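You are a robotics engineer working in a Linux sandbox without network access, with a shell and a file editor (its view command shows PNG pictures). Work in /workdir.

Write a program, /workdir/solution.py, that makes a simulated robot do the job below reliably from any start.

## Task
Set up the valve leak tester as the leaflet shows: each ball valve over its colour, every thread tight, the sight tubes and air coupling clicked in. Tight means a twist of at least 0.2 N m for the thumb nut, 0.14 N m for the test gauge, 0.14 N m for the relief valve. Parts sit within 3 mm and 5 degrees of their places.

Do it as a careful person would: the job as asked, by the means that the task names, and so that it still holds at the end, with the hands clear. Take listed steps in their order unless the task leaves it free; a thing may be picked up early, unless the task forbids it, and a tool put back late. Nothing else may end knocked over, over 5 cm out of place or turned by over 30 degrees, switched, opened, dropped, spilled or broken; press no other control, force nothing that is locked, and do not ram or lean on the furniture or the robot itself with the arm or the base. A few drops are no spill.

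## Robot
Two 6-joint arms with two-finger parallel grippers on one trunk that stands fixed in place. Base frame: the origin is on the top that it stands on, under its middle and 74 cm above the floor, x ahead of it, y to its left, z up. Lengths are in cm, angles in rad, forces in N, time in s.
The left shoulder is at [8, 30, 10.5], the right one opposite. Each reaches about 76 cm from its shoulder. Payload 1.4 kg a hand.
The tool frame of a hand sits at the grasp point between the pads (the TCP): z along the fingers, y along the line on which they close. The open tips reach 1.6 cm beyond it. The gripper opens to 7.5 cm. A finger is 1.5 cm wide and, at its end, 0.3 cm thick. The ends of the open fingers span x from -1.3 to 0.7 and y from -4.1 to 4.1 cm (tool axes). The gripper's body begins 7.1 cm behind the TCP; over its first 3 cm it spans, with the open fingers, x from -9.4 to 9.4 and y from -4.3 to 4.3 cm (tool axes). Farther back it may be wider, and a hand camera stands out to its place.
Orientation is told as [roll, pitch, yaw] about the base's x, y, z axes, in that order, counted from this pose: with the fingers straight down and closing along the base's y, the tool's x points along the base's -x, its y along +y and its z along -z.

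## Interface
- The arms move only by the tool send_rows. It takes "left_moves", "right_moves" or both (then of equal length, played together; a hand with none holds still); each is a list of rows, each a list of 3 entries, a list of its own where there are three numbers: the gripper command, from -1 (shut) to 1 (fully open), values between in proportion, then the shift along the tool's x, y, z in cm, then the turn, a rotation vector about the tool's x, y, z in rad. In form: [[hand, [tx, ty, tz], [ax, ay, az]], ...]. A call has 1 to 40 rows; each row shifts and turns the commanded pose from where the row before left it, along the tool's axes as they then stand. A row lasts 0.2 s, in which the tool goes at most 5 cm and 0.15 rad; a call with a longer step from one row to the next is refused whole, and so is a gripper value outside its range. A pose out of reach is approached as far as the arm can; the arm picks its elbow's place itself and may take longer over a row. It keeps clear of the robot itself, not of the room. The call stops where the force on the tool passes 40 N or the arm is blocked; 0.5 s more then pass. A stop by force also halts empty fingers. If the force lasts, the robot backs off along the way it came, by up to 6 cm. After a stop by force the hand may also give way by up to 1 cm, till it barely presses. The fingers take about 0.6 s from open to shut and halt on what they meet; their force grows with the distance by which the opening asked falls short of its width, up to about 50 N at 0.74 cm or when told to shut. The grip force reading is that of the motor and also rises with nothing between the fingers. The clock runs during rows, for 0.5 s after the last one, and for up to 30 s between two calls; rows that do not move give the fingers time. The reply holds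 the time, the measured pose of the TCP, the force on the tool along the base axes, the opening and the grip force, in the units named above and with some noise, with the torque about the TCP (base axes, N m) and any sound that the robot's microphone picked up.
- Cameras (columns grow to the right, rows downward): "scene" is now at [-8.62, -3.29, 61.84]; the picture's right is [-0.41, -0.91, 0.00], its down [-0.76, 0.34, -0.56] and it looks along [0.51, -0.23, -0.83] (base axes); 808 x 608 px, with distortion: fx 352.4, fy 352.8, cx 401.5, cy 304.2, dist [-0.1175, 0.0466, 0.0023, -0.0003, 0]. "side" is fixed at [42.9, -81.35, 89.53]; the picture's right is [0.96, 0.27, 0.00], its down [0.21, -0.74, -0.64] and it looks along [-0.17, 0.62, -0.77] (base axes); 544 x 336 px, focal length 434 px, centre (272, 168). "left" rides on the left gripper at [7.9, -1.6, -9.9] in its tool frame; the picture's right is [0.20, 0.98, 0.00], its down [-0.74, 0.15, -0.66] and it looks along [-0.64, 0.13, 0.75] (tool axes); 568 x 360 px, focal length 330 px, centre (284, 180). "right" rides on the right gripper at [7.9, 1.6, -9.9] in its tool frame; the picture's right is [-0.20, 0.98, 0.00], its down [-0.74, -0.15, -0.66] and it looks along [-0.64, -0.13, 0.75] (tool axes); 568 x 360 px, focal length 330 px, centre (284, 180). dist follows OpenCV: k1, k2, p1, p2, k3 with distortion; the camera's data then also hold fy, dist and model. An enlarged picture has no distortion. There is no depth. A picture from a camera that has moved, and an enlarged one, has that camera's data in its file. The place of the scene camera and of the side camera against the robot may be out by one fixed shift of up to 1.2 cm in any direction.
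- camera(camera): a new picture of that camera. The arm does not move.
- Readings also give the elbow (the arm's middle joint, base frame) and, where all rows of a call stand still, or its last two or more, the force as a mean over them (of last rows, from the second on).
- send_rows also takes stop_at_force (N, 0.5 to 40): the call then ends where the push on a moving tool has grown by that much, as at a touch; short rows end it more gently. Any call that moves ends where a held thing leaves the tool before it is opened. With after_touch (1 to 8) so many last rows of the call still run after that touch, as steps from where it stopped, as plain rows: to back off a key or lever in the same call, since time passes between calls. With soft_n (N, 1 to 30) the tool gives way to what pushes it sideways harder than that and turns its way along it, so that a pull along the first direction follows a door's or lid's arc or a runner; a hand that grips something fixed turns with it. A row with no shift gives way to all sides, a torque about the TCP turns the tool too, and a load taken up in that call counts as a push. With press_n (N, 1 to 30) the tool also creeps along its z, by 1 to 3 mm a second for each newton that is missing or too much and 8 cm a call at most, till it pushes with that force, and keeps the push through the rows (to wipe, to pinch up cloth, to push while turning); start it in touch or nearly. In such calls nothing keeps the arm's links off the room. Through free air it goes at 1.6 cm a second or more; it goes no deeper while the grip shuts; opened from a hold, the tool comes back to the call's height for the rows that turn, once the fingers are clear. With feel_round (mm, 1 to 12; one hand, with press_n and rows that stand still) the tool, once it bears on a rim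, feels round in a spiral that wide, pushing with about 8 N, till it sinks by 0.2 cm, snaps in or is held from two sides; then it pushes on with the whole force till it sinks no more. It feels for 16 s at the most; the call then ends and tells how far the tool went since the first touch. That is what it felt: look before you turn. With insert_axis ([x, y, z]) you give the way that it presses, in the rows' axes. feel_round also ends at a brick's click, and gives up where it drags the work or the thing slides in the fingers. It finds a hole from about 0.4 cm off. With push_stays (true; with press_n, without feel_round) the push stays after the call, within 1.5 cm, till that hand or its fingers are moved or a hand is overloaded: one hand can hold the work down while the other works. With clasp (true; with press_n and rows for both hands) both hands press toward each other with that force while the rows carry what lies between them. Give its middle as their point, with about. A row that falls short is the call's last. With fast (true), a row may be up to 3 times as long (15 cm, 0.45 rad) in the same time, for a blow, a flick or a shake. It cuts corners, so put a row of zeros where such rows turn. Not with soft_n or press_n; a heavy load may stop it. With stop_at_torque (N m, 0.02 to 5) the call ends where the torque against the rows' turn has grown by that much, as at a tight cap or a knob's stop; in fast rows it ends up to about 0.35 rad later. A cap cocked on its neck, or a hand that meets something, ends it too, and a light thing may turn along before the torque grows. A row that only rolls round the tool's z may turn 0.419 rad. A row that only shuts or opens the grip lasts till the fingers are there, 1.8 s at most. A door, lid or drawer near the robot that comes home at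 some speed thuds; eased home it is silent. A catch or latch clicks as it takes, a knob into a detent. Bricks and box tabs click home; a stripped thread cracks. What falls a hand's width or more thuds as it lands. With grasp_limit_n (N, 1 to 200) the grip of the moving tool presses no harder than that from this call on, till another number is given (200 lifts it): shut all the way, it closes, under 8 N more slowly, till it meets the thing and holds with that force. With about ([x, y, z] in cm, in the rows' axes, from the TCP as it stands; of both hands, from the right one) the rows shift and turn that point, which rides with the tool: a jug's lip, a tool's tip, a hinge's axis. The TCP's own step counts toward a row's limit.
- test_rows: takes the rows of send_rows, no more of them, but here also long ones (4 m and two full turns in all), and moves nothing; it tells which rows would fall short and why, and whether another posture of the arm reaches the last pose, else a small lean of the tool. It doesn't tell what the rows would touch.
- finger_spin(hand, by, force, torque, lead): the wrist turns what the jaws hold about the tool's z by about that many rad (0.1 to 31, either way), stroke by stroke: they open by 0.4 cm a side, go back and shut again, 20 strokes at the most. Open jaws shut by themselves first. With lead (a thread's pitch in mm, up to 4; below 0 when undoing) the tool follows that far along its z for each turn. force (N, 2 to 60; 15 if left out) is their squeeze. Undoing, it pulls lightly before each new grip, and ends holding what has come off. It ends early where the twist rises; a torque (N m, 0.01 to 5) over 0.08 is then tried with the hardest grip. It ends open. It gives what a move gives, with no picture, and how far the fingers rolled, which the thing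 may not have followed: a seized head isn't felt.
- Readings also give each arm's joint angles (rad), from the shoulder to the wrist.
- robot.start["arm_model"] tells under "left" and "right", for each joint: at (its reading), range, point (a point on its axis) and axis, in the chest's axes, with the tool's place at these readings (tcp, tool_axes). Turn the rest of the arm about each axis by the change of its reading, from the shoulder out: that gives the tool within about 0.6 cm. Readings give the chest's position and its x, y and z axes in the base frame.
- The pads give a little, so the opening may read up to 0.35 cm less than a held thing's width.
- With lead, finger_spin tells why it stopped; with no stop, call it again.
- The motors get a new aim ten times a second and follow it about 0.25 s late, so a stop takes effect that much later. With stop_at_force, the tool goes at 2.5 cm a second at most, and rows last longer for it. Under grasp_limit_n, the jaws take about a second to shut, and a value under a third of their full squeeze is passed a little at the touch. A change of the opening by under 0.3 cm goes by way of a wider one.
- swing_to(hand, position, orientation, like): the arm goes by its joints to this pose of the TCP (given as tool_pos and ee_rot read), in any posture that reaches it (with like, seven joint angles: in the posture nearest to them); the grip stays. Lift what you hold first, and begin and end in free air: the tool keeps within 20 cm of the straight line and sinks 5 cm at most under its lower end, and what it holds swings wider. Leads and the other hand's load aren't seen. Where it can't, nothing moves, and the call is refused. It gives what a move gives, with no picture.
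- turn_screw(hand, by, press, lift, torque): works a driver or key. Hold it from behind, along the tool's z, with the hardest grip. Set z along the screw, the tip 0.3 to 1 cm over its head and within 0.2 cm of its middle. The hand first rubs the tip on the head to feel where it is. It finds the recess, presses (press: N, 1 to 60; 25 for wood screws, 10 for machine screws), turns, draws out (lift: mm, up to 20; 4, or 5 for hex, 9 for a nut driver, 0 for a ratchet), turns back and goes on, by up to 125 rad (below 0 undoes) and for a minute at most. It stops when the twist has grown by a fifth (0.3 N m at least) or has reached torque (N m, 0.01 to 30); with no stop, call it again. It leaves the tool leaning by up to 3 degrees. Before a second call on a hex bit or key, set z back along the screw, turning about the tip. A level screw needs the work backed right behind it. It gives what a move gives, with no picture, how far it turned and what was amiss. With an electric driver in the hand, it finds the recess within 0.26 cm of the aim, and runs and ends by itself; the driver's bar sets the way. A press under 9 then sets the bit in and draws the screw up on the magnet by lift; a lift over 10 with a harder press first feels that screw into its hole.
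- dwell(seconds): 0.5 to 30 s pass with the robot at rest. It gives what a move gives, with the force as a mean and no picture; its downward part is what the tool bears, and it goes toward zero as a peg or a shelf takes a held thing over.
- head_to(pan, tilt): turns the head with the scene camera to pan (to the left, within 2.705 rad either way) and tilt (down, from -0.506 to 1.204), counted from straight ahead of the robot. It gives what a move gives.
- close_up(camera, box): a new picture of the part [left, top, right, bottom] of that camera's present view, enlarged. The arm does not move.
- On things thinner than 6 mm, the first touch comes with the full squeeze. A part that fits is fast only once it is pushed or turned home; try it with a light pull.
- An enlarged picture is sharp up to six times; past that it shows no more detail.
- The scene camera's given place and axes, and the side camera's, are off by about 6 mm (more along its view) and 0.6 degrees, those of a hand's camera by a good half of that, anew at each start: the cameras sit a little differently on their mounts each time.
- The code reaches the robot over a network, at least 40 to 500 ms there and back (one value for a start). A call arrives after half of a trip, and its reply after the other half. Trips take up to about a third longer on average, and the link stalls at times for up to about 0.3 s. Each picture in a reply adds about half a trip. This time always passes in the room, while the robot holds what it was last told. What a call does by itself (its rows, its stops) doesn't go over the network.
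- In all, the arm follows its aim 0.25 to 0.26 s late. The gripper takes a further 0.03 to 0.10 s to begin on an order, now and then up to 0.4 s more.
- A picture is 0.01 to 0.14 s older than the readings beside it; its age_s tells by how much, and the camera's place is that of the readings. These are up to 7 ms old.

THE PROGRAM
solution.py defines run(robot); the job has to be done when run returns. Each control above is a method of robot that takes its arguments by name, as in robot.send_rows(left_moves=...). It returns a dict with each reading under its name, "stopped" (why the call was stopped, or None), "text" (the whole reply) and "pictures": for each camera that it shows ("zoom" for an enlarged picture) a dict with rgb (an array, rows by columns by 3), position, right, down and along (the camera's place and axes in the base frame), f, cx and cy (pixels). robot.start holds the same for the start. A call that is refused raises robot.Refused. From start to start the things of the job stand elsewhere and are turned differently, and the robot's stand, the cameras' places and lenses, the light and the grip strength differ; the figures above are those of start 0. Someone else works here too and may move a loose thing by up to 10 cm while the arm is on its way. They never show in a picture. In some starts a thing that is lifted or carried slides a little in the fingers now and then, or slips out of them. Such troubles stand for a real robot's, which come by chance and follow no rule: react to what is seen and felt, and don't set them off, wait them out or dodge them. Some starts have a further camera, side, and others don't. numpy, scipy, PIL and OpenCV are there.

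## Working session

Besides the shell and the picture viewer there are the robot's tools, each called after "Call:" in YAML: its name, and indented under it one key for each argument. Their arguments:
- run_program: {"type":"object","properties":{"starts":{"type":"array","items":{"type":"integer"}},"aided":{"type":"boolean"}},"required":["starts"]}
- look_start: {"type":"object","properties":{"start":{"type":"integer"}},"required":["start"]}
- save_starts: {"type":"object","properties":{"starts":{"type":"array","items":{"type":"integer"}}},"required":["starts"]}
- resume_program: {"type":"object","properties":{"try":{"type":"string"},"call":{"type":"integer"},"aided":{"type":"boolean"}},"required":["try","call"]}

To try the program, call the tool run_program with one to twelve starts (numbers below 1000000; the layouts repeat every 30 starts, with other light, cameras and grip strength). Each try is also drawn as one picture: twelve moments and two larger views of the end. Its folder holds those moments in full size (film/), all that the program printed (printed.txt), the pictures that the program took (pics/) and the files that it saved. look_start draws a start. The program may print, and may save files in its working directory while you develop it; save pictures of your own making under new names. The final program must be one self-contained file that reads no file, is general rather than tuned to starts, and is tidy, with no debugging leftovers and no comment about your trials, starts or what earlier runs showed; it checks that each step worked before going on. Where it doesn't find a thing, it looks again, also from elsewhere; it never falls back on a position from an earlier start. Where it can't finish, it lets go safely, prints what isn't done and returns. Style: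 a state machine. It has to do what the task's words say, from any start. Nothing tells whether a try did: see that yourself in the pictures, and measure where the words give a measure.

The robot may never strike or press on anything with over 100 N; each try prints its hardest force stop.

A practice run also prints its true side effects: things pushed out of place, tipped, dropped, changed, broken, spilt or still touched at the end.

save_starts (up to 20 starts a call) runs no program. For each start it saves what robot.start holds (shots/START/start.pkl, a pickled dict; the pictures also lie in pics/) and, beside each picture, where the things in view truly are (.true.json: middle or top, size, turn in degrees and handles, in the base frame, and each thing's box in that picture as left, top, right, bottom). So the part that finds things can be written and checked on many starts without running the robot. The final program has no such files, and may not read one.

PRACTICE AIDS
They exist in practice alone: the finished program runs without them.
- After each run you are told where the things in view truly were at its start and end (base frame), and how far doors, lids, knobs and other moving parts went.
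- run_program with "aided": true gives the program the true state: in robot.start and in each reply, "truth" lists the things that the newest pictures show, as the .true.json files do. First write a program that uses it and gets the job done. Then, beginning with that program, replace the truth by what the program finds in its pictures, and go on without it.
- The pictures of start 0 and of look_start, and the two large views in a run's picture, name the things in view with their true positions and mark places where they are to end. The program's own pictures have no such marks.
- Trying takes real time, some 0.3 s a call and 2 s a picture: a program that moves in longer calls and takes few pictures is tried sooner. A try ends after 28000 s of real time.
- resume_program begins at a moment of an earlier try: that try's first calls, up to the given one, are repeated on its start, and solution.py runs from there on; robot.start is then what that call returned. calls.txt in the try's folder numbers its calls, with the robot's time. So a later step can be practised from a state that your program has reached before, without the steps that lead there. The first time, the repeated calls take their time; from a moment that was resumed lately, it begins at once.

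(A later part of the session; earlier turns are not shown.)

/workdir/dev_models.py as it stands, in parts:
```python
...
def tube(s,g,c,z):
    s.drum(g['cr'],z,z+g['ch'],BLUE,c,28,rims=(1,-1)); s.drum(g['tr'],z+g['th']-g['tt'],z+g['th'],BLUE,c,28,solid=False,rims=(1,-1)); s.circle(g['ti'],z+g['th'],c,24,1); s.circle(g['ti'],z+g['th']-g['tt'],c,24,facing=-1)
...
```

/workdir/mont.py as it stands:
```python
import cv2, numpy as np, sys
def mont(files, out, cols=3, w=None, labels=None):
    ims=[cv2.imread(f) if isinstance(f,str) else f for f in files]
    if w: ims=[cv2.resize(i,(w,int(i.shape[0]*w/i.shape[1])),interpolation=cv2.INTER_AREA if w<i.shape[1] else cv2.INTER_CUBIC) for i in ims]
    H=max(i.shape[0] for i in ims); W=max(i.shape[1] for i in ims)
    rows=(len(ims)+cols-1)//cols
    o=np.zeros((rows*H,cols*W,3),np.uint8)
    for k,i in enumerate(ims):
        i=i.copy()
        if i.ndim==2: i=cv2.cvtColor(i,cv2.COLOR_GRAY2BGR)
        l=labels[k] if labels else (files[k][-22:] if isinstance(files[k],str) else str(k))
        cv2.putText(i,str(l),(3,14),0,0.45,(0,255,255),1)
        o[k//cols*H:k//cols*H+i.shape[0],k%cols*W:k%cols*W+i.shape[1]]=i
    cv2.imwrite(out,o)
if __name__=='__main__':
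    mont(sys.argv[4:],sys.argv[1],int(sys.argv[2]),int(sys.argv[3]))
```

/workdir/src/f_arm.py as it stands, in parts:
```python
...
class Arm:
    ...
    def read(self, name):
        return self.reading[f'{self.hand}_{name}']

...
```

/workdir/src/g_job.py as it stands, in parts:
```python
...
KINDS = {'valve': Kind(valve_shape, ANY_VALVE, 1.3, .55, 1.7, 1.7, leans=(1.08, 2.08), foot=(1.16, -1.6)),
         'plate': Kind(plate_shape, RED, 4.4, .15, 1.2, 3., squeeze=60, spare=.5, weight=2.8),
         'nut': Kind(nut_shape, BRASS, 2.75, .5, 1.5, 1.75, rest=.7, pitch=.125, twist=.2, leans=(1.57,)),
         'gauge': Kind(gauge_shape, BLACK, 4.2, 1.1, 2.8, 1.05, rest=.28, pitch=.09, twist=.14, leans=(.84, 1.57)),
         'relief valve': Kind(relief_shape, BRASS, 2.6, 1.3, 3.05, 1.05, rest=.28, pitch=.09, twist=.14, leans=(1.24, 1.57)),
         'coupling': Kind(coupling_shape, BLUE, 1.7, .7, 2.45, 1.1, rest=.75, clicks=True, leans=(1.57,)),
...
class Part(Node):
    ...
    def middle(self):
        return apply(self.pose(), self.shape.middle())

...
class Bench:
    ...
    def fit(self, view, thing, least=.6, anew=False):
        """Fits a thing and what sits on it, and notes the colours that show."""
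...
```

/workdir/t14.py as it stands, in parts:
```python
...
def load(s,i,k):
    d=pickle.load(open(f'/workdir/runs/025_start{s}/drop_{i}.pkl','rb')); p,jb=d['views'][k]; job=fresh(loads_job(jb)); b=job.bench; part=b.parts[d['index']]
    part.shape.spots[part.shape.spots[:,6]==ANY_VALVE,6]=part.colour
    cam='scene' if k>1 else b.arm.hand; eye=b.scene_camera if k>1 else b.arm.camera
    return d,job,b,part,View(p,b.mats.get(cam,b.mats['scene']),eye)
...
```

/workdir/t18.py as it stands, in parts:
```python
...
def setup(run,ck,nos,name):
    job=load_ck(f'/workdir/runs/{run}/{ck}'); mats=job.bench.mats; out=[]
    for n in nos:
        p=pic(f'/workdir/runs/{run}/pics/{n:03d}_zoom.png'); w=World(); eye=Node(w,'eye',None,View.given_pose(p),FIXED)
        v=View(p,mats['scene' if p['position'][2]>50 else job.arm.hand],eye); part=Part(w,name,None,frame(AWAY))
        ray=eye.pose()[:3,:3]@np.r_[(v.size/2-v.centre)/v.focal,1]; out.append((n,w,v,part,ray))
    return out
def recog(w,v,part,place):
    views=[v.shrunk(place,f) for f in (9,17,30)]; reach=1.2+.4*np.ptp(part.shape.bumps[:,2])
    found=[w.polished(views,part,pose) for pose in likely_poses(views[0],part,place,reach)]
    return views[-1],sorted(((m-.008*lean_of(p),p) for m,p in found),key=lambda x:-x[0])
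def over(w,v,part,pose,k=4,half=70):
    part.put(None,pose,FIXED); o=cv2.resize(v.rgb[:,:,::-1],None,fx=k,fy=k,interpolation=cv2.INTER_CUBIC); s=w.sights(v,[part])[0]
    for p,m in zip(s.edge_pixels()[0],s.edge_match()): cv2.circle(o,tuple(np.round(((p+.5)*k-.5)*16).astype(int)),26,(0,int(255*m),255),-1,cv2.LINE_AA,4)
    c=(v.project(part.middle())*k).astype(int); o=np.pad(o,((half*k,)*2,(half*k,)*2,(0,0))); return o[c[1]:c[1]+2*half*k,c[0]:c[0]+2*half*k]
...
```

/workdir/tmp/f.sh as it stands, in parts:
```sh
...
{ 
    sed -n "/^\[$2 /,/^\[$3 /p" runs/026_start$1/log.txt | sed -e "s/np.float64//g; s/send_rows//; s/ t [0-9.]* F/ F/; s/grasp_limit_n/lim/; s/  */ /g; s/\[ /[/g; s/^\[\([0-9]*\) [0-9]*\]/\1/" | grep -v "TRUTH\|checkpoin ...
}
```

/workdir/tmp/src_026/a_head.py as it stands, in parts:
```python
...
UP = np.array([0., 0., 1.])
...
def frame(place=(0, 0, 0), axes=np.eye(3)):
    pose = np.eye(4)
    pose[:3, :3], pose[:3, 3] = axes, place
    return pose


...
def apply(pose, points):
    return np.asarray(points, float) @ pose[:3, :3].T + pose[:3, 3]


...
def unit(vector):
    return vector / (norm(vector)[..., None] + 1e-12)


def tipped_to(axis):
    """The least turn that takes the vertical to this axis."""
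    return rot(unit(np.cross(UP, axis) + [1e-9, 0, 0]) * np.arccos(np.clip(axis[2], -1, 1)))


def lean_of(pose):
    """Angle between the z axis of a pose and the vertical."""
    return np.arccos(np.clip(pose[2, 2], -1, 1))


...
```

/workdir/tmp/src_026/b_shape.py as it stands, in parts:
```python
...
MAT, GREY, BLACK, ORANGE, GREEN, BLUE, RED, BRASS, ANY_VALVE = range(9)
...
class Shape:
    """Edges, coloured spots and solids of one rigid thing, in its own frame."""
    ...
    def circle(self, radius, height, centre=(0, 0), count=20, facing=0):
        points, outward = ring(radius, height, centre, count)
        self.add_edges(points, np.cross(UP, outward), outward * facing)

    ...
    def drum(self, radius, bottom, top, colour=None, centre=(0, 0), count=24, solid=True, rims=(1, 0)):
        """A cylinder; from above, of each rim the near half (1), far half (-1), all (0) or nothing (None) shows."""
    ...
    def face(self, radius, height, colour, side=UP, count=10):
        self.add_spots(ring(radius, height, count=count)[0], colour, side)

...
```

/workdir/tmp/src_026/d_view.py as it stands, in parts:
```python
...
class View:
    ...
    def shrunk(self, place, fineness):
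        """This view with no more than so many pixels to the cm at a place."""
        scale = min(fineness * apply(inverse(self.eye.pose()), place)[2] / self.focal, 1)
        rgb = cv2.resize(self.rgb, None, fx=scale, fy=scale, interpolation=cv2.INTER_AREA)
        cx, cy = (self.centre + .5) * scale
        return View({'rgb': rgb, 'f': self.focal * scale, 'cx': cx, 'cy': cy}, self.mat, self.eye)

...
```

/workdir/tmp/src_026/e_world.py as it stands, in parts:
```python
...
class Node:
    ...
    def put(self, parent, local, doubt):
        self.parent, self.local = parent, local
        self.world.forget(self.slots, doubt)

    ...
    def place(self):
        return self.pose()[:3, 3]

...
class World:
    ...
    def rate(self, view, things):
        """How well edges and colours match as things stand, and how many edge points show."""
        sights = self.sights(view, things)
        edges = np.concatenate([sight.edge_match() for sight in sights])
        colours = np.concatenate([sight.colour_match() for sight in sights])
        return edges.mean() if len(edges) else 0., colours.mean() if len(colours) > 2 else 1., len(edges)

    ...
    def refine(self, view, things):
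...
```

View /workdir/tmp/m.png

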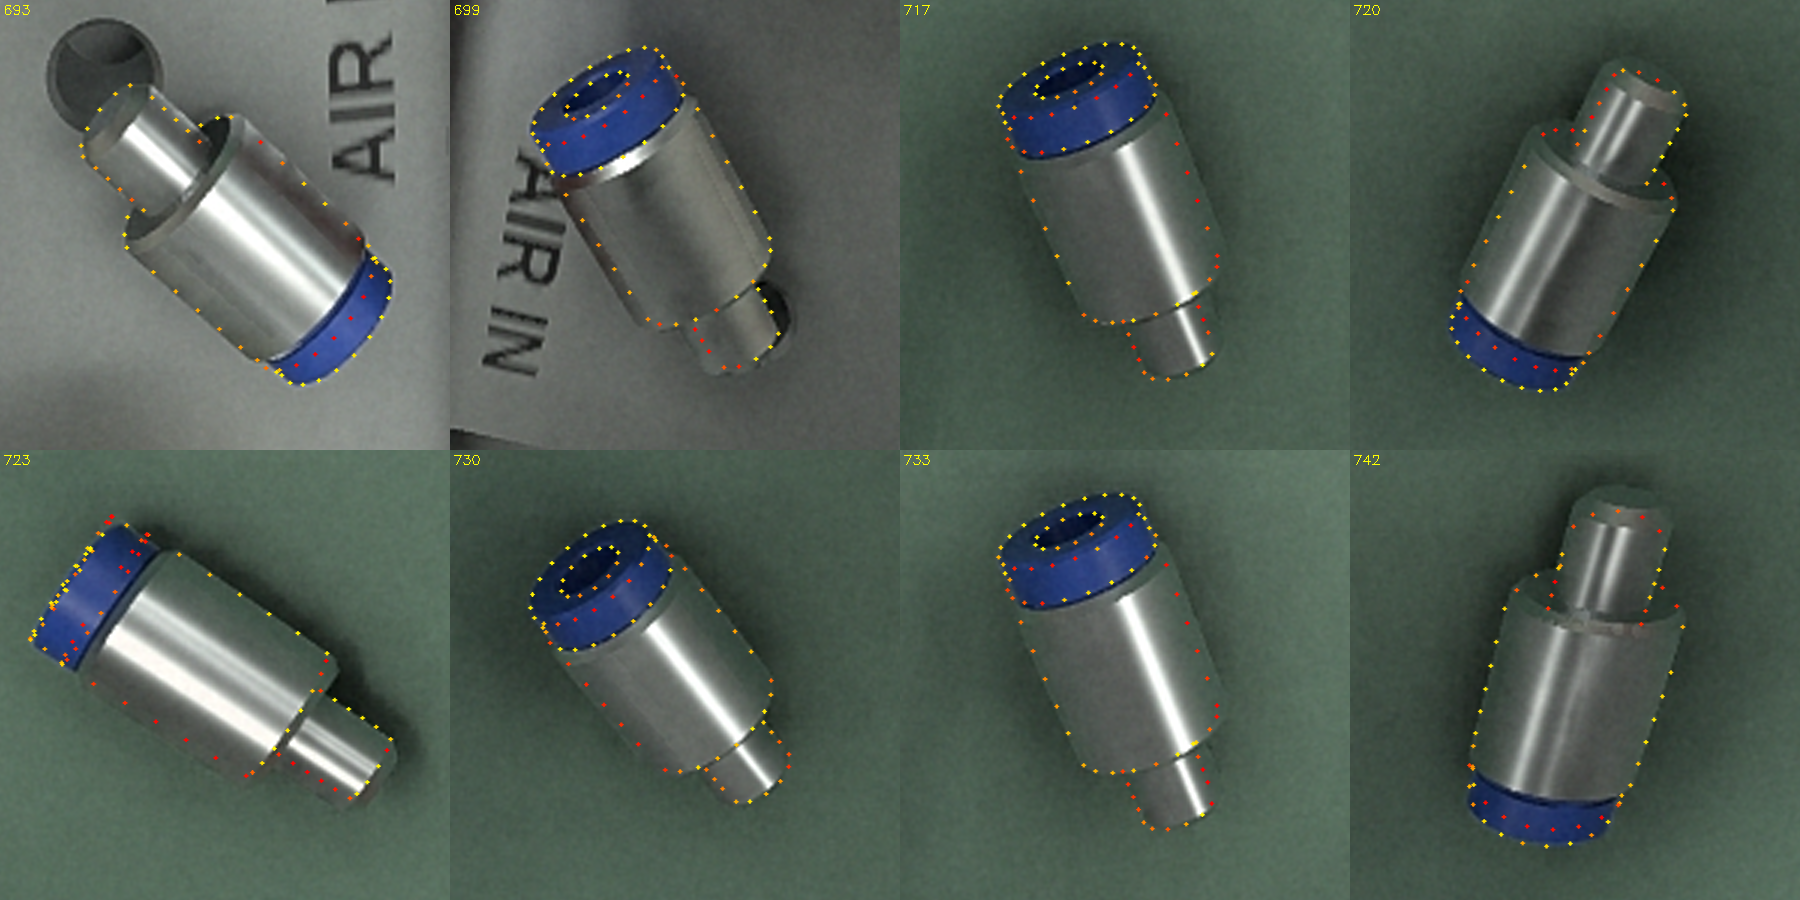

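```bash
cd /workdir && cat > t19.py <<'EOF'
exec(open('t18.py').read().split("if __name__")[0])
def shape_a(top=0):
    shape = Shape()
    shape.circle(.38, -1.12, count=12, facing=1)
    shape.drum(.48, -1., 0, count=12, rims=(None, None))
    shape.drum(.85, .08, 1.83, count=20, rims=(1, None))
    shape.drum(.8, 1.96, 2.43, BLUE, count=20, rims=(0, top))
    shape.circle(.385, 2.43, count=12)
    shape.face(.58, 2.43, BLUE)
    return shape
for label,model in (('a0',lambda:shape_a(0)),('a-1',lambda:shape_a(-1))):
    KINDS['coupling'].model=model
    S=setup('026_start22','ck_667_recover.pkl',(693,699,717,720,723,730,733,742),'coupling'); ims=[]; L=[]
    for n,w,v,part,ray in S:
        z=3.6 if n<700 else .85; e=v.eye.place(); place=e+ray*(z-e[2])/ray[2]
        c,f=recog(w,v,part,place); print(label,n,[(round(float(m),2),round(np.degrees(lean_of(p))),apply(p,part.shape.middle()).round(1).tolist()) for m,p in f[:3]])
        ims.append(over(w,c,part,f[0][1],3,75)); L.append(n)
mont(ims,'/workdir/tmp/m.png',4,None,L)
EOF
python3 t19.py; grep -n "RECOGNISE tube\|FORCED\|SETBACK\|SKIP\|WAY" runs/026_start6/log.txt | sed 's/np.float64//g' | cut -c1-230 | tail -42 | head -30; ls runs/026_start6/pics/*zoom.png | xargs -n1 basename | tr '\n' ' '; ls runs/026_start6/*.pkl
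```

```text
a0 693 [(0.55, 95, [30.6, 27.0, 3.6]), (0.55, 89, [30.5, 27.4, 2.6]), (0.54, 99, [30.6, 26.8, 3.9])]
a0 699 [(0.7, 90, [30.8, 27.3, 4.1]), (0.65, 88, [30.8, 27.1, 3.5]), (0.57, 150, [30.7, 27.7, 4.9])]
a0 717 [(0.63, 91, [29.7, 0.1, 1.6]), (0.59, 88, [30.1, 0.0, 0.5]), (0.49, 153, [29.2, -0.1, 2.5])]
a0 720 [(0.66, 88, [30.3, 0.4, 1.6]), (0.59, 114, [30.3, 0.6, 2.4]), (0.58, 96, [30.1, -0.2, 0.6])]
a0 723 [(0.59, 93, [30.1, -0.3, 0.5]), (0.58, 85, [29.5, 0.6, 2.1]), (0.55, 140, [29.2, -1.0, -0.1])]
a0 730 [(0.66, 90, [29.5, 0.3, 1.2]), (0.66, 91, [29.5, 0.3, 1.2]), (0.65, 91, [29.4, 0.3, 1.3])]
a0 733 [(0.61, 91, [29.8, 0.0, 1.5]), (0.58, 88, [30.2, -0.0, 0.5]), (0.48, 153, [29.3, -0.1, 2.4])]
a0 742 [(0.67, 103, [30.3, 0.5, 1.6]), (0.65, 88, [30.3, 0.4, 1.4]), (0.54, 78, [30.0, -0.8, -0.5])]
a-1 693 [(0.56, 94, [30.6, 27.0, 3.5]), (0.53, 99, [30.6, 26.8, 3.9]), (0.52, 65, [30.2, 27.6, 2.4])]
a-1 699 [(0.71, 90, [30.8, 27.3, 4.1]), (0.64, 86, [30.8, 27.0, 3.1]), (0.58, 98, [31.0, 26.9, 3.3])]
a-1 717 [(0.63, 90, [29.7, 0.1, 1.5]), (0.61, 88, [30.1, 0.0, 0.5]), (0.47, 152, [29.2, -0.1, 2.4])]
a-1 720 [(0.68, 89, [30.3, 0.4, 1.6]), (0.6, 114, [30.3, 0.7, 2.5]), (0.57, 95, [30.0, -0.4, 0.4])]
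a-1 723 [(0.64, 83, [29.8, 0.0, 1.0]), (0.61, 85, [29.5, 0.6, 2.1]), (0.59, 88, [29.6, 0.6, 2.0])]
a-1 730 [(0.66, 89, [29.5, 0.3, 1.1]), (0.66, 90, [29.5, 0.3, 1.2]), (0.57, 150, [28.3, 0.2, 2.7])]
a-1 733 [(0.62, 90, [29.8, 0.0, 1.5]), (0.6, 88, [30.2, -0.0, 0.5]), (0.47, 152, [29.3, -0.1, 2.4])]
a-1 742 [(0.67, 104, [30.3, 0.5, 1.7]), (0.66, 89, [30.3, 0.4, 1.4]), (0.56, 77, [30.0, -0.8, -0.4])]
1668:[788 1607] RECOGNISE tube [ 42.5 -28.1   1. ] [(0.63, 121, [42.5, -30.6, 3.2]), (0.44, 70, [40.6, -24.9, 1.3]), (0.4, 123, [43.8, -28.5, 4.2]), (0.4, 102, [42.4, -30.0, 3.1])] 2s
1673:[791 1617] RECOGNISE tube [ 42.5 -30.6   3.2] [(0.42, 28, [41.3, -27.8, 2.6]), (0.32, 152, [41.3, -27.8, 2.8]), (0.31, 38, [45.0, -33.8, 1.5]), (0.29, 161, [41.7, -28.4, 4.7])] 2s
1677:[794 1625] RECOGNISE tube [ 42.1 -30.8   3.8] [(0.32, 152, [44.1, -32.7, 5.5]), (0.31, 162, [43.7, -32.1, 7.5]), (0.3, 99, [42.7, -33.0, 7.5]), (0.29, 89, [42.8, -34.2, 5.7])] 2s
1678:[794 1625] SETBACK Setback('it is not clear how the tube lies') ['study:2131']
1691:[800 1636] RECOGNISE tube [ 42.  -26.7   1. ] [(0.54, 140, [40.4, -27.7, 2.2]), (0.51, 141, [41.4, -25.8, -0.4]), (0.46, 46, [42.2, -26.3, 0.1]), (0.43, 46, [41.3, -27.3, 1.6])] 2s
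1692:[801 1636] RECOGNISE tube [ 47.4 -26.1   1. ] [(0.44, 48, [42.4, -26.2, 0.1]), (0.41, 41, [43.9, -26.4, 0.5]), (0.39, 42, [44.3, -25.9, -0.0]), (0.38, 129, [42.3, -26.6, 0.6])] 2s
1694:[803 1636] RECOGNISE tube [ 42.6 -27.9   1. ] [(0.5, 153, [40.7, -26.7, 1.8]), (0.45, 155, [42.2, -27.2, 0.1]), (0.38, 59, [42.0, -30.3, 2.6]), (0.37, 58, [42.1, -30.4, 2.3])] 2s
1695:[804 1636] RECOGNISE tube [ 38.4 -26.1   5. ] [(0.35, 119, [38.2, -28.7, 7.8]), (0.35, 119, [39.9, -29.5, 5.9]), (0.31, 140, [37.1, -24.8, 6.6]), (0.3, 59, [39.2, -29.0, 5.7])] 2s
1699:[807 1651] RECOGNISE tube [ 42.  -27.6   1. ] [(0.61, 56, [41.3, -26.0, 2.0]), (0.61, 56, [40.5, -26.0, 2.7]), (0.6, 148, [41.8, -27.1, 1.4]), (0.54, 144, [42.3, -27.5, 0.5])] 1s
1704:[810 1658] RECOGNISE tube [ 41.3 -26.    2. ] [(0.7, 94, [43.7, -26.8, 1.1]), (0.42, 43, [40.8, -26.3, 2.9]), (0.4, 157, [41.8, -26.8, 0.2]), (0.39, 61, [43.8, -26.9, 0.9])] 3s
1708:[813 1668] RECOGNISE tube [ 43.7 -26.8   1.1] [(0.54, 94, [43.8, -26.7, 1.2]), (0.52, 80, [43.8, -26.6, 1.4]), (0.44, 85, [43.8, -26.4, 2.1]), (0.44, 84, [43.8, -26.4, 2.1])] 2s
1712:[816 1674] RECOGNISE tube [ 43.8 -26.7   1.2] [(0.66, 94, [43.7, -26.8, 1.2]), (0.53, 46, [40.6, -26.2, 2.9]), (0.45, 153, [41.9, -26.8, 0.9]), (0.36, 154, [42.0, -27.3, 0.8])] 2s
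1714:[816 1674] WAY lean 93.815 at [ 43.7 -26.8   1.2] grip 126.051 2.050 tool tilt 32.226 cost 3.911 rest (array([ 25.7, -34. ,   1.3]), (92.81916281119337)) 15s
1726:[821 1700] RECOGNISE tube [ 42.2 -27.2   1. ] [(0.56, 150, [41.3, -27.1, 1.4]), (0.47, 84, [42.8, -27.0, 1.7]), (0.43, 138, [41.2, -27.2, 2.2]), (0.43, 35, [41.6, -27.2, 0.8])] 2s
1727:[822 1700] RECOGNISE tube [ 47.6 -26.3   1. ] [(0.73, 94, [43.7, -26.8, 1.2]), (0.71, 94, [43.8, -26.8, 1.1]), (0.42, 7, [45.4, -26.7, -1.0]), (0.41, 6, [45.2, -26.7, -0.7])] 2s
1732:[825 1707] RECOGNISE tube [ 43.7 -26.8   1.2] [(0.65, 94, [43.7, -26.9, 1.2]), (0.43, 51, [43.5, -27.0, 1.5]), (0.42, 49, [41.0, -25.5, 1.3]), (0.4, 62, [44.2, -26.4, 0.4])] 2s
1736:[828 1714] RECOGNISE tube [ 43.7 -26.9   1.2] [(0.57, 95, [43.8, -26.7, 1.3]), (0.51, 81, [43.8, -26.6, 1.4]), (0.44, 85, [43.8, -26.4, 2.1]), (0.41, 75, [43.8, -26.7, 1.6])] 2s
1740:[831 1720] RECOGNISE tube [ 43.8 -26.7   1.3] [(0.66, 94, [43.7, -26.8, 1.2]), (0.45, 154, [41.9, -27.1, 1.2]), (0.38, 84, [43.8, -26.8, 1.5]), (0.35, 157, [41.6, -27.4, -0.6])] 2s
1742:[831 1720] WAY lean 93.798 at [ 43.7 -26.8   1.2] grip 126.051 2.050 tool tilt 32.243 cost 4.288 rest (array([ 25.7, -34. ,   1.3]), (92.81916281119337)) 15s
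1754:[836 1747] RECOGNISE tube [ 42.8 -28.1   1. ] [(0.48, 149, [42.4, -27.1, 0.0]), (0.35, 124, [41.8, -30.1, 4.1]), (0.33, 33, [42.3, -30.2, 4.4]), (0.33, 121, [42.3, -30.6, 3.0])] 2s
1756:[838 1747] RECOGNISE tube [ 42.5 -28.1   1. ] [(0.63, 121, [42.5, -30.6, 3.1]), (0.55, 130, [43.7, -30.2, 1.8]), (0.4, 139, [43.1, -29.1, 3.8]), (0.36, 138, [42.2, -29.6, 3.6])] 2s
1761:[841 1758] RECOGNISE tube [ 42.5 -30.6   3.1] [(0.35, 154, [41.2, -27.8, 2.8]), (0.34, 28, [41.4, -27.7, 2.4]), (0.34, 147, [44.8, -34.2, 2.2]), (0.29, 161, [41.8, -28.3, 4.6])] 2s
1765:[844 1766] RECOGNISE tube [ 42.2 -30.8   3.6] [(0.38, 100, [44.5, -33.4, 5.5]), (0.3, 156, [44.2, -32.8, 5.4]), (0.3, 100, [42.7, -33.1, 7.4]), (0.29, 95, [43.1, -33.3, 5.8])] 3s
1766:[844 1766] SETBACK Setback('it is not clear how the tube lies') ['study:2131']
1779:[850 1778] RECOGNISE tube [ 42.  -26.8   1. ] [(0.54, 140, [42.4, -26.4, 0.2]), (0.39, 35, [42.0, -26.9, 0.6]), (0.35, 136, [41.2, -27.6, 2.3]), (0.34, 58, [43.1, -29.0, 1.2])] 2s
1780:[851 1778] RECOGNISE tube [ 47.4 -26.2   1. ] [(0.45, 139, [42.5, -26.2, 0.1]), (0.44, 86, [45.8, -24.6, -1.9]), (0.42, 43, [44.5, -25.8, -0.2]), (0.41, 127, [43.6, -24.9, -1.8])] 2s
1782:[853 1778] RECOGNISE tube [ 42.6 -28.    1. ] [(0.58, 154, [42.1, -27.4, 0.2]), (0.38, 58, [41.8, -30.3, 2.7]), (0.36, 58, [42.0, -30.4, 2.4]), (0.36, 61, [44.3, -27.0, 0.3])] 2s
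1787:[856 1789] RECOGNISE tube [ 42.1 -27.4   0.2] [(0.48, 150, [41.4, -27.1, 1.2]), (0.48, 33, [41.7, -27.1, 0.6]), (0.47, 140, [43.3, -26.8, -1.6]), (0.43, 157, [42.4, -26.9, -0.3])] 2s
1791:[859 1798] RECOGNISE tube [ 41.8 -27.5   0.4] [(0.5, 79, [43.8, -26.6, 1.4]), (0.5, 79, [43.8, -26.6, 1.5]), (0.36, 100, [40.5, -24.8, 1.8]), (0.3, 86, [40.3, -26.8, -0.9])] 2s
1792:[859 1798] SETBACK Setback('it is not clear how the tube lies') ['study:2131']
002_zoom.png 003_zoom.png 004_zoom.png 006_zoom.png 007_zoom.png 008_zoom.png 009_zoom.png 022_zoom.png 026_zoom.png 034_zoom.png 038_zoom.png 042_zoom.png 091_zoom.png 095_zoom.png 099_zoom.png 1026_zoom.png 122_zoom.png 126_zoom.png 140_zoom.png 143_zoom.png 147_zoom.png 285_zoom.png 288_zoom.png 292_zoom.png 772_zoom.png 776_zoom.png 777_zoom.png 780_zoom.png 783_zoom.png 786_zoom.png 791_zoom.png 793_zoom.png 796_zoom.png 799_zoom.png 805_zoom.png 806_zoom.png 808_zoom.png 809_zoom.png 812_zoom.png 815_zoom.png 818_zoom.png 821_zoom.png 827_zoom.png 828_zoom.png 831_zoom.png 834_zoom.png 837_zoom.png 843_zoom.png 845_zoom.png 848_zoom.png 851_zoom.png 857_zoom.png 858_zoom.png 860_zoom.png 861_zoom.png 864_zoom.png 867_zoom.png 870_zoom.png 873_zoom.png 878_zoom.png 879_zoom.png 882_zoom.png 885_zoom.png 888_zoom.png 894_zoom.png 896_zoom.png 899_zoom.png 902_zoom.png 908_zoom.png 909_zoom.png 911_zoom.png 914_zoom.png 917_zoom.png 923_zoom.png 924_zoom.png 927_zoom.png 930_zoom.png 933_zoom.png 938_zoom.png 940_zoom.png 943_zoom.png 946_zoom.png runs/026_start6/ck_111_recover.pkl
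runs/026_start6/ck_210_place.pkl
runs/026_start6/ck_235_place.pkl
runs/026_start6/ck_244_recover.pkl
runs/026_start6/ck_484_place.pkl
runs/026_start6/ck_634_place.pkl
runs/026_start6/ck_710_recover.pkl
runs/026_start6/ck_71_recover.pkl
runs/026_start6/ck_732_look_for.pkl
runs/026_start6/ck_743_recover.pkl
runs/026_start6/ck_765_recover.pkl
runs/026_start6/ck_783_look_for.pkl
runs/026_start6/ck_794_recover.pkl
runs/026_start6/ck_818_look_for.pkl
runs/026_start6/ck_833_look_for.pkl
runs/026_start6/ck_844_recover.pkl
runs/026_start6/ck_859_recover.pkl
runs/026_start6/ck_877_look_for.pkl
runs/026_start6/ck_888_give_up.pkl
runs/026_start6/fail_006_nut.pkl
runs/026_start6/fail_008_nut.pkl
runs/026_start6/fail_014_nut.pkl
runs/026_start6/fail_017_nut.pkl
runs/026_start6/fail_022_nut.pkl
runs/026_start6/fail_025_nut.pkl
runs/026_start6/fail_028_nut.pkl
runs/026_start6/fail_059_manif.pkl
runs/026_start6/fail_184_manif.pkl
runs/026_start6/fail_185_manif.pkl
runs/026_start6/fail_212_coupl.pkl
runs/026_start6/fail_213_coupl.pkl
runs/026_start6/fail_214_coupl.pkl
runs/026_start6/fail_261_tube.pkl
runs/026_start6/fail_344_tube.pkl
runs/026_start6/fail_403_tube.pkl
runs/026_start6/fail_428_tube.pkl
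runs/026_start6/fail_497_tube.pkl
```

View /workdir/tmp/m.png

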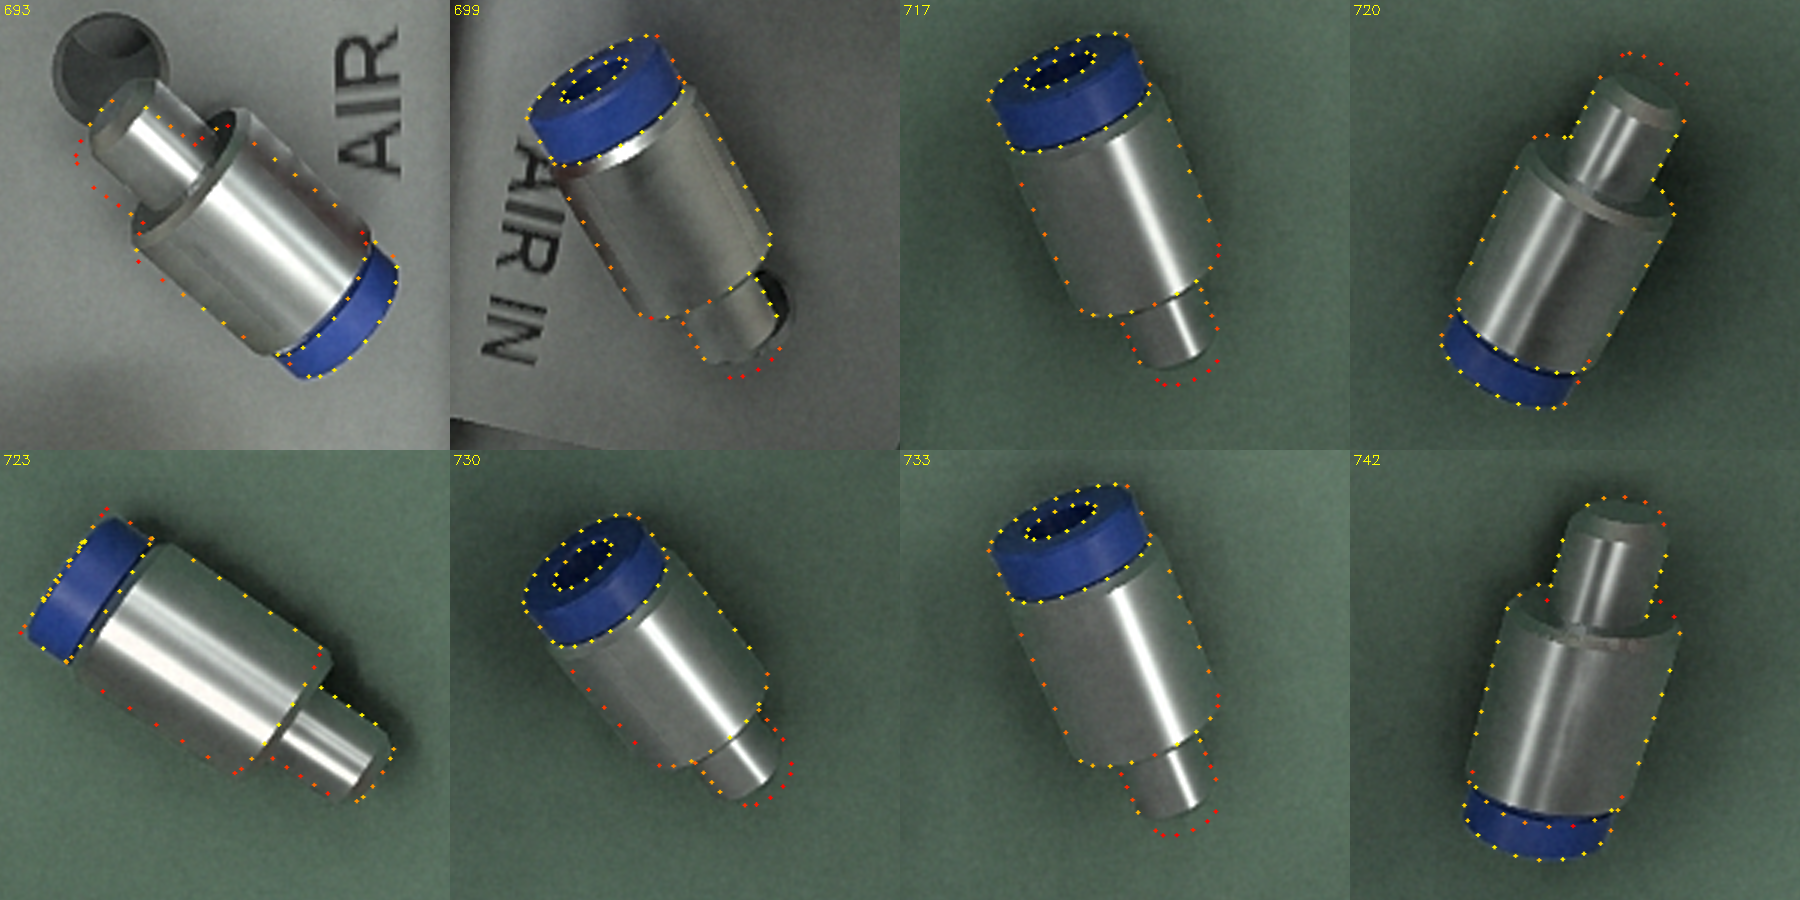

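```bash
cd /workdir && cat > t19.py <<'EOF'
exec(open('t18.py').read().split("if __name__")[0])
def shape_a(p):
    shape = Shape()
    shape.drum(p['rs'], p['zs'], 0, count=12, rims=(1, None))
    shape.drum(p['rb'], p['zb'], 1.83, count=20, rims=(1, None))
    shape.drum(p['rc'], p['zc'], 2.43, BLUE, count=20, rims=(0, -1))
    shape.circle(p['rh'], 2.43, count=12)
    shape.face(.58, 2.43, BLUE)
    return shape
P=dict(rs=.46,zs=-.98,rb=.85,zb=.05,rc=.78,zc=1.96,rh=.385)
S=setup('026_start22','ck_667_recover.pkl',(693,699,717,720,723,730,733,742),'coupling'); poses=pickle.load(open('cpl.pkl','rb')); V=[]
for (n,w,v,part,ray),pose in zip(S,poses):
    mid=apply(pose,part.shape.middle()); e=v.eye.place(); z=3.75 if n<700 else .95; mid=e+(mid-e)*(z-e[2])/(mid[2]-e[2]); ax=unit(pose[:3,2]*[1,1,0]); R=tipped_to(ax)
    V.append((w,[v.shrunk(mid,f) for f in (17,30)],part,frame(mid-R@part.shape.middle(),R)))
def score(p,out=None):
    s=[]
    for w,views,part,pose in V:
        part.shape=shape_a(p); part.put(None,pose,(1,1,.05,.05,.05,.2))
        for v in views: w.refine(v,[part])
        s.append(w.rate(views[-1],[part])[0]); q=part.pose(); w.step=np.zeros_like(w.step)
        if out is not None: out.append(over(w,views[-1],part,q,3,75))
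    return np.mean(s),np.round(s,2)
best=score(P)[0]
for d in (.04,.02,.01):
    for k in list(P)*2:
        for sg in (1,-1):
            q=dict(P); q[k]+=sg*d; s=score(q)[0]
            if s>best: best,P=s,q
ims=[]; print({k:round(v,3) for k,v in P.items()},score(P,ims)); mont(ims,'/workdir/tmp/m.png',4)
EOF
python3 t19.py
cat > t20.py <<'EOF'
exec(open('t18.py').read().split("if __name__")[0])
S=setup('026_start6','ck_818_look_for.pkl',(867,870,873,879,882,885,857,864),'tube'); ims=[]; L=[]; keep=[]
for n,w,v,part,ray in S:
    z=1.2; e=v.eye.place(); place=e+ray*(z-e[2])/ray[2]
    c,f=recog(w,v,part,place); print(n,[(round(float(m),2),round(np.degrees(lean_of(p))),apply(p,part.shape.middle()).round(1).tolist()) for m,p in f[:3]])
    ims.append(over(w,c,part,f[0][1],2,118)); L.append(n); keep.append(f[0][1])
pickle.dump(keep,open('/workdir/tmp/tube.pkl','wb'))
mont(ims,'/workdir/tmp/m2.png',4,None,L)
EOF
python3 t20.py
```

```text
{'rs': 0.5, 'zs': -0.92, 'rb': 0.91, 'zb': 0.04, 'rc': 0.78, 'zc': 1.94, 'rh': 0.375} (np.float64(0.7689894863585383), array([0.75, 0.83, 0.75, 0.83, 0.7 , 0.79, 0.74, 0.77]))
867 [(0.5, 88, [45.2, -26.1, 0.4]), (0.42, 57, [45.8, -25.9, -0.4]), (0.37, 148, [43.3, -26.0, -0.1])]
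870 [(0.52, 78, [44.5, -26.7, 1.8]), (0.52, 78, [44.5, -26.7, 1.8]), (0.34, 153, [42.7, -28.0, -0.4])]
873 [(0.43, 151, [43.2, -26.5, 0.2]), (0.38, 32, [43.4, -26.8, -0.9]), (0.38, 157, [43.4, -26.8, -2.3])]
879 [(0.73, 92, [44.5, -26.7, 1.7]), (0.71, 92, [44.6, -26.7, 1.6]), (0.45, 8, [46.7, -26.5, -0.8])]
882 [(0.54, 91, [44.7, -26.4, 1.1]), (0.4, 61, [45.0, -26.1, 0.8]), (0.35, 155, [42.7, -26.2, 0.2])]
885 [(0.52, 79, [44.5, -26.7, 1.7]), (0.51, 79, [44.5, -26.7, 1.8]), (0.33, 146, [42.3, -27.2, 1.2])]
857 [(0.32, 145, [43.1, -27.1, 0.9]), (0.32, 70, [44.6, -28.0, 3.0]), (0.31, 69, [44.4, -28.2, 3.2])]
864 [(0.84, 1, [45.3, -35.3, 4.3]), (0.83, 1, [45.4, -35.3, 4.3]), (0.51, 40, [44.3, -34.4, 4.3])]
```

View /workdir/tmp/m2.png

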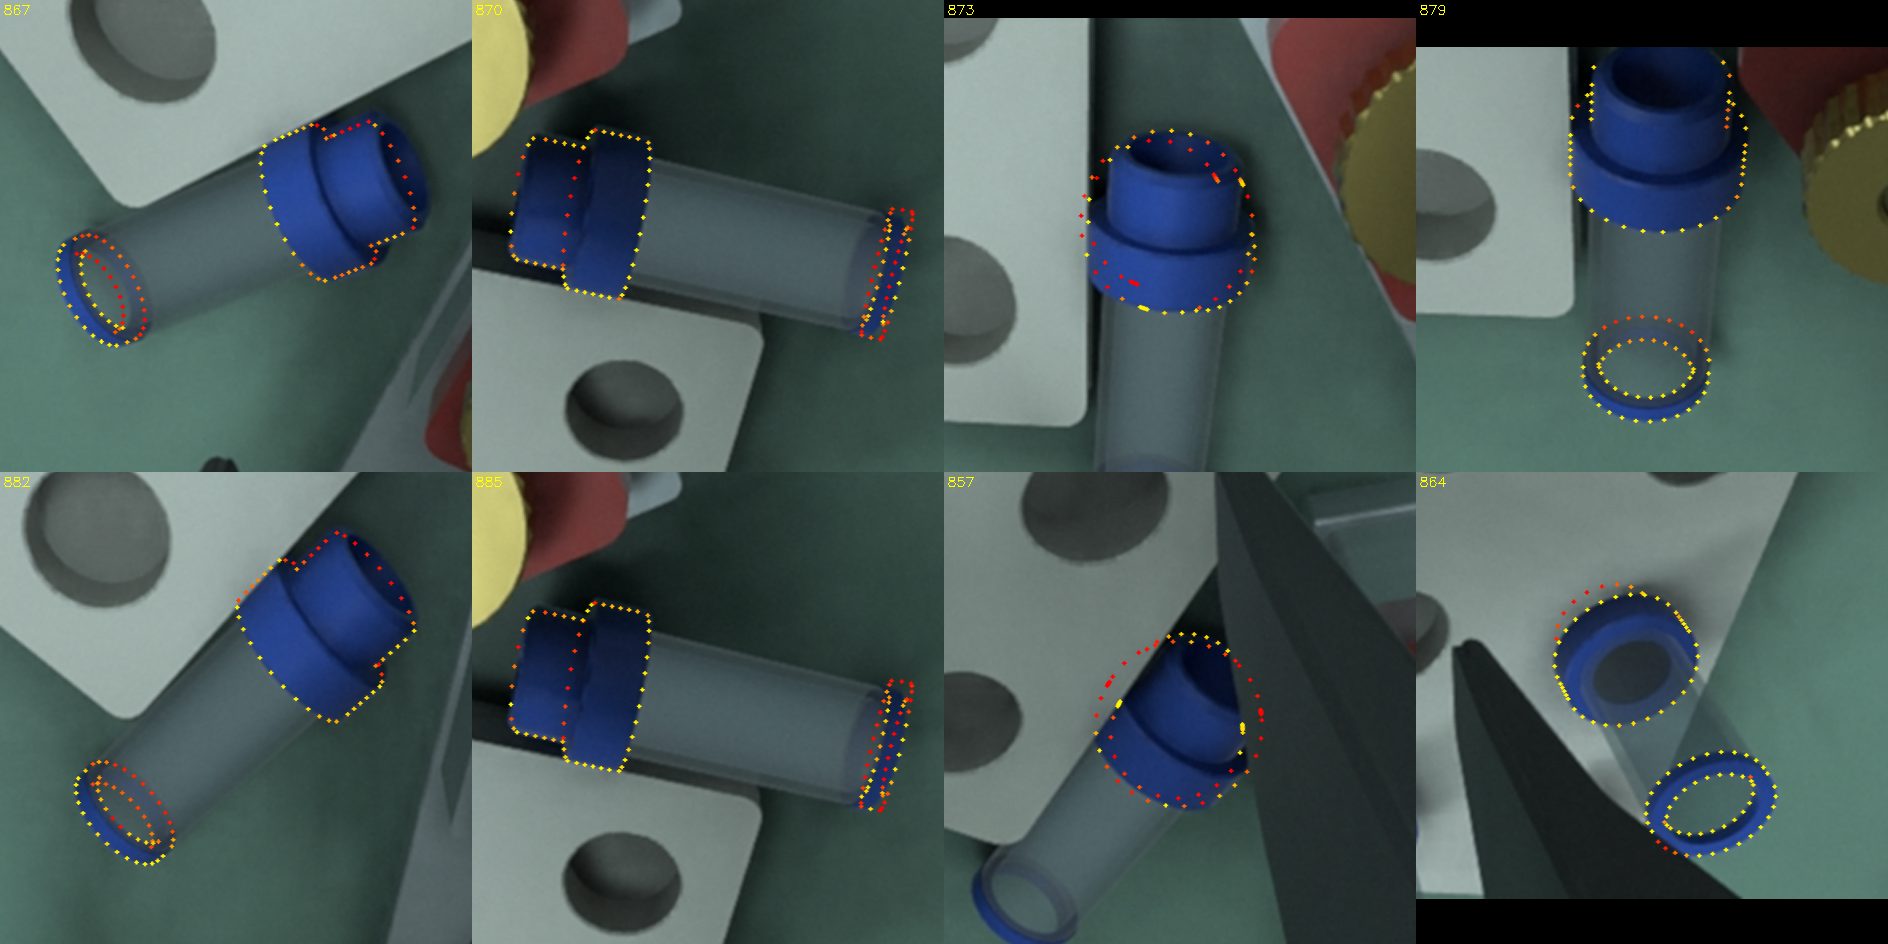

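```bash
cd /workdir && cat > t21.py <<'EOF'
exec(open('t18.py').read().split("if __name__")[0])
def shape_a(p):
    shape = Shape()
    shape.drum(p['rs'], p['zs'], 0, BLUE, count=20, rims=(1, None))
    shape.drum(1.275, 0, p['zb'], BLUE, count=28, rims=(1, -1))
    shape.drum(p['rr'], p['zr'], 5.28, count=28, solid=False, rims=(1, -1))
    shape.drum(p['rg'], p['zb'], p['zr'], solid=False, rims=(None, None))
    shape.circle(.78, 5.28, count=24, facing=1)
    shape.circle(.78, p['zr'], count=24, facing=-1)
    shape.face(.9, 5.2, BLUE, count=12)
    return shape
P=dict(rs=.98,zs=-.95,zb=.85,rr=1.03,zr=4.98,rg=.98)
S=setup('026_start6','ck_818_look_for.pkl',(867,870,873,879,882,885),'tube'); poses=pickle.load(open('tube.pkl','rb')); V=[]
ax=unit(poses[3][:3,2]*[1,1,0]); R=tipped_to(unit(ax-.05*UP))
for (n,w,v,part,ray),pose in zip(S,poses):
    mid=apply(pose if n!=873 else poses[3],part.shape.middle()); e=v.eye.place(); z=1.35; mid=e+(mid-e)*(z-e[2])/(mid[2]-e[2]); views=[v.shrunk(mid,f) for f in (9,17,30)]
    part.put(None,frame(mid-R@part.shape.middle(),R),(.6,.6,.15,.03,.03,.1)); w.fit(views[0],[part],.1); w.fit(views[1],[part],.1)
    V.append((w,views[1:],part,part.pose()))
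def score(p,out=None):
    s=[]
    for w,views,part,pose in V:
        part.shape=shape_a(p); part.put(None,pose,(1,1,.2,.05,.05,.2))
        for v in views: w.refine(v,[part])
        s.append(w.rate(views[-1],[part])[0]); q=part.pose(); w.step=np.zeros_like(w.step)
        if out is not None: out.append(over(w,views[-1],part,q,3,110)); print(np.degrees(lean_of(q)),apply(q,part.shape.middle()))
    return np.mean(s),np.round(s,2)
best=score(P)[0]; print(score(P))
for d in (.06,.03,.015):
    for k in list(P)*2:
        for sg in (1,-1):
            q=dict(P); q[k]+=sg*d; s=score(q)[0]
            if s>best: best,P=s,q
ims=[]; print({k:round(v,3) for k,v in P.items()},score(P,ims)); mont(ims,'/workdir/tmp/m.png',3)
EOF
python3 t21.py
```

```text
(np.float64(0.661833929369345), array([0.69, 0.63, 0.68, 0.72, 0.62, 0.62]))
92.08273183684922 [ 44.586 -26.581   1.567]
91.96577060275429 [ 44.496 -26.73    1.631]
92.06397219789184 [ 44.536 -26.591   1.491]
92.24785322877597 [ 44.519 -26.712   1.673]
92.0377399766505 [ 44.553 -26.556   1.51 ]
92.19601505672377 [ 44.478 -26.723   1.627]
{'rs': 0.98, 'zs': -0.95, 'zb': 0.88, 'rr': 1.03, 'zr': 5.025, 'rg': 1.01} (np.float64(0.6856131740275241), array([0.69, 0.68, 0.7 , 0.73, 0.63, 0.68]))
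```

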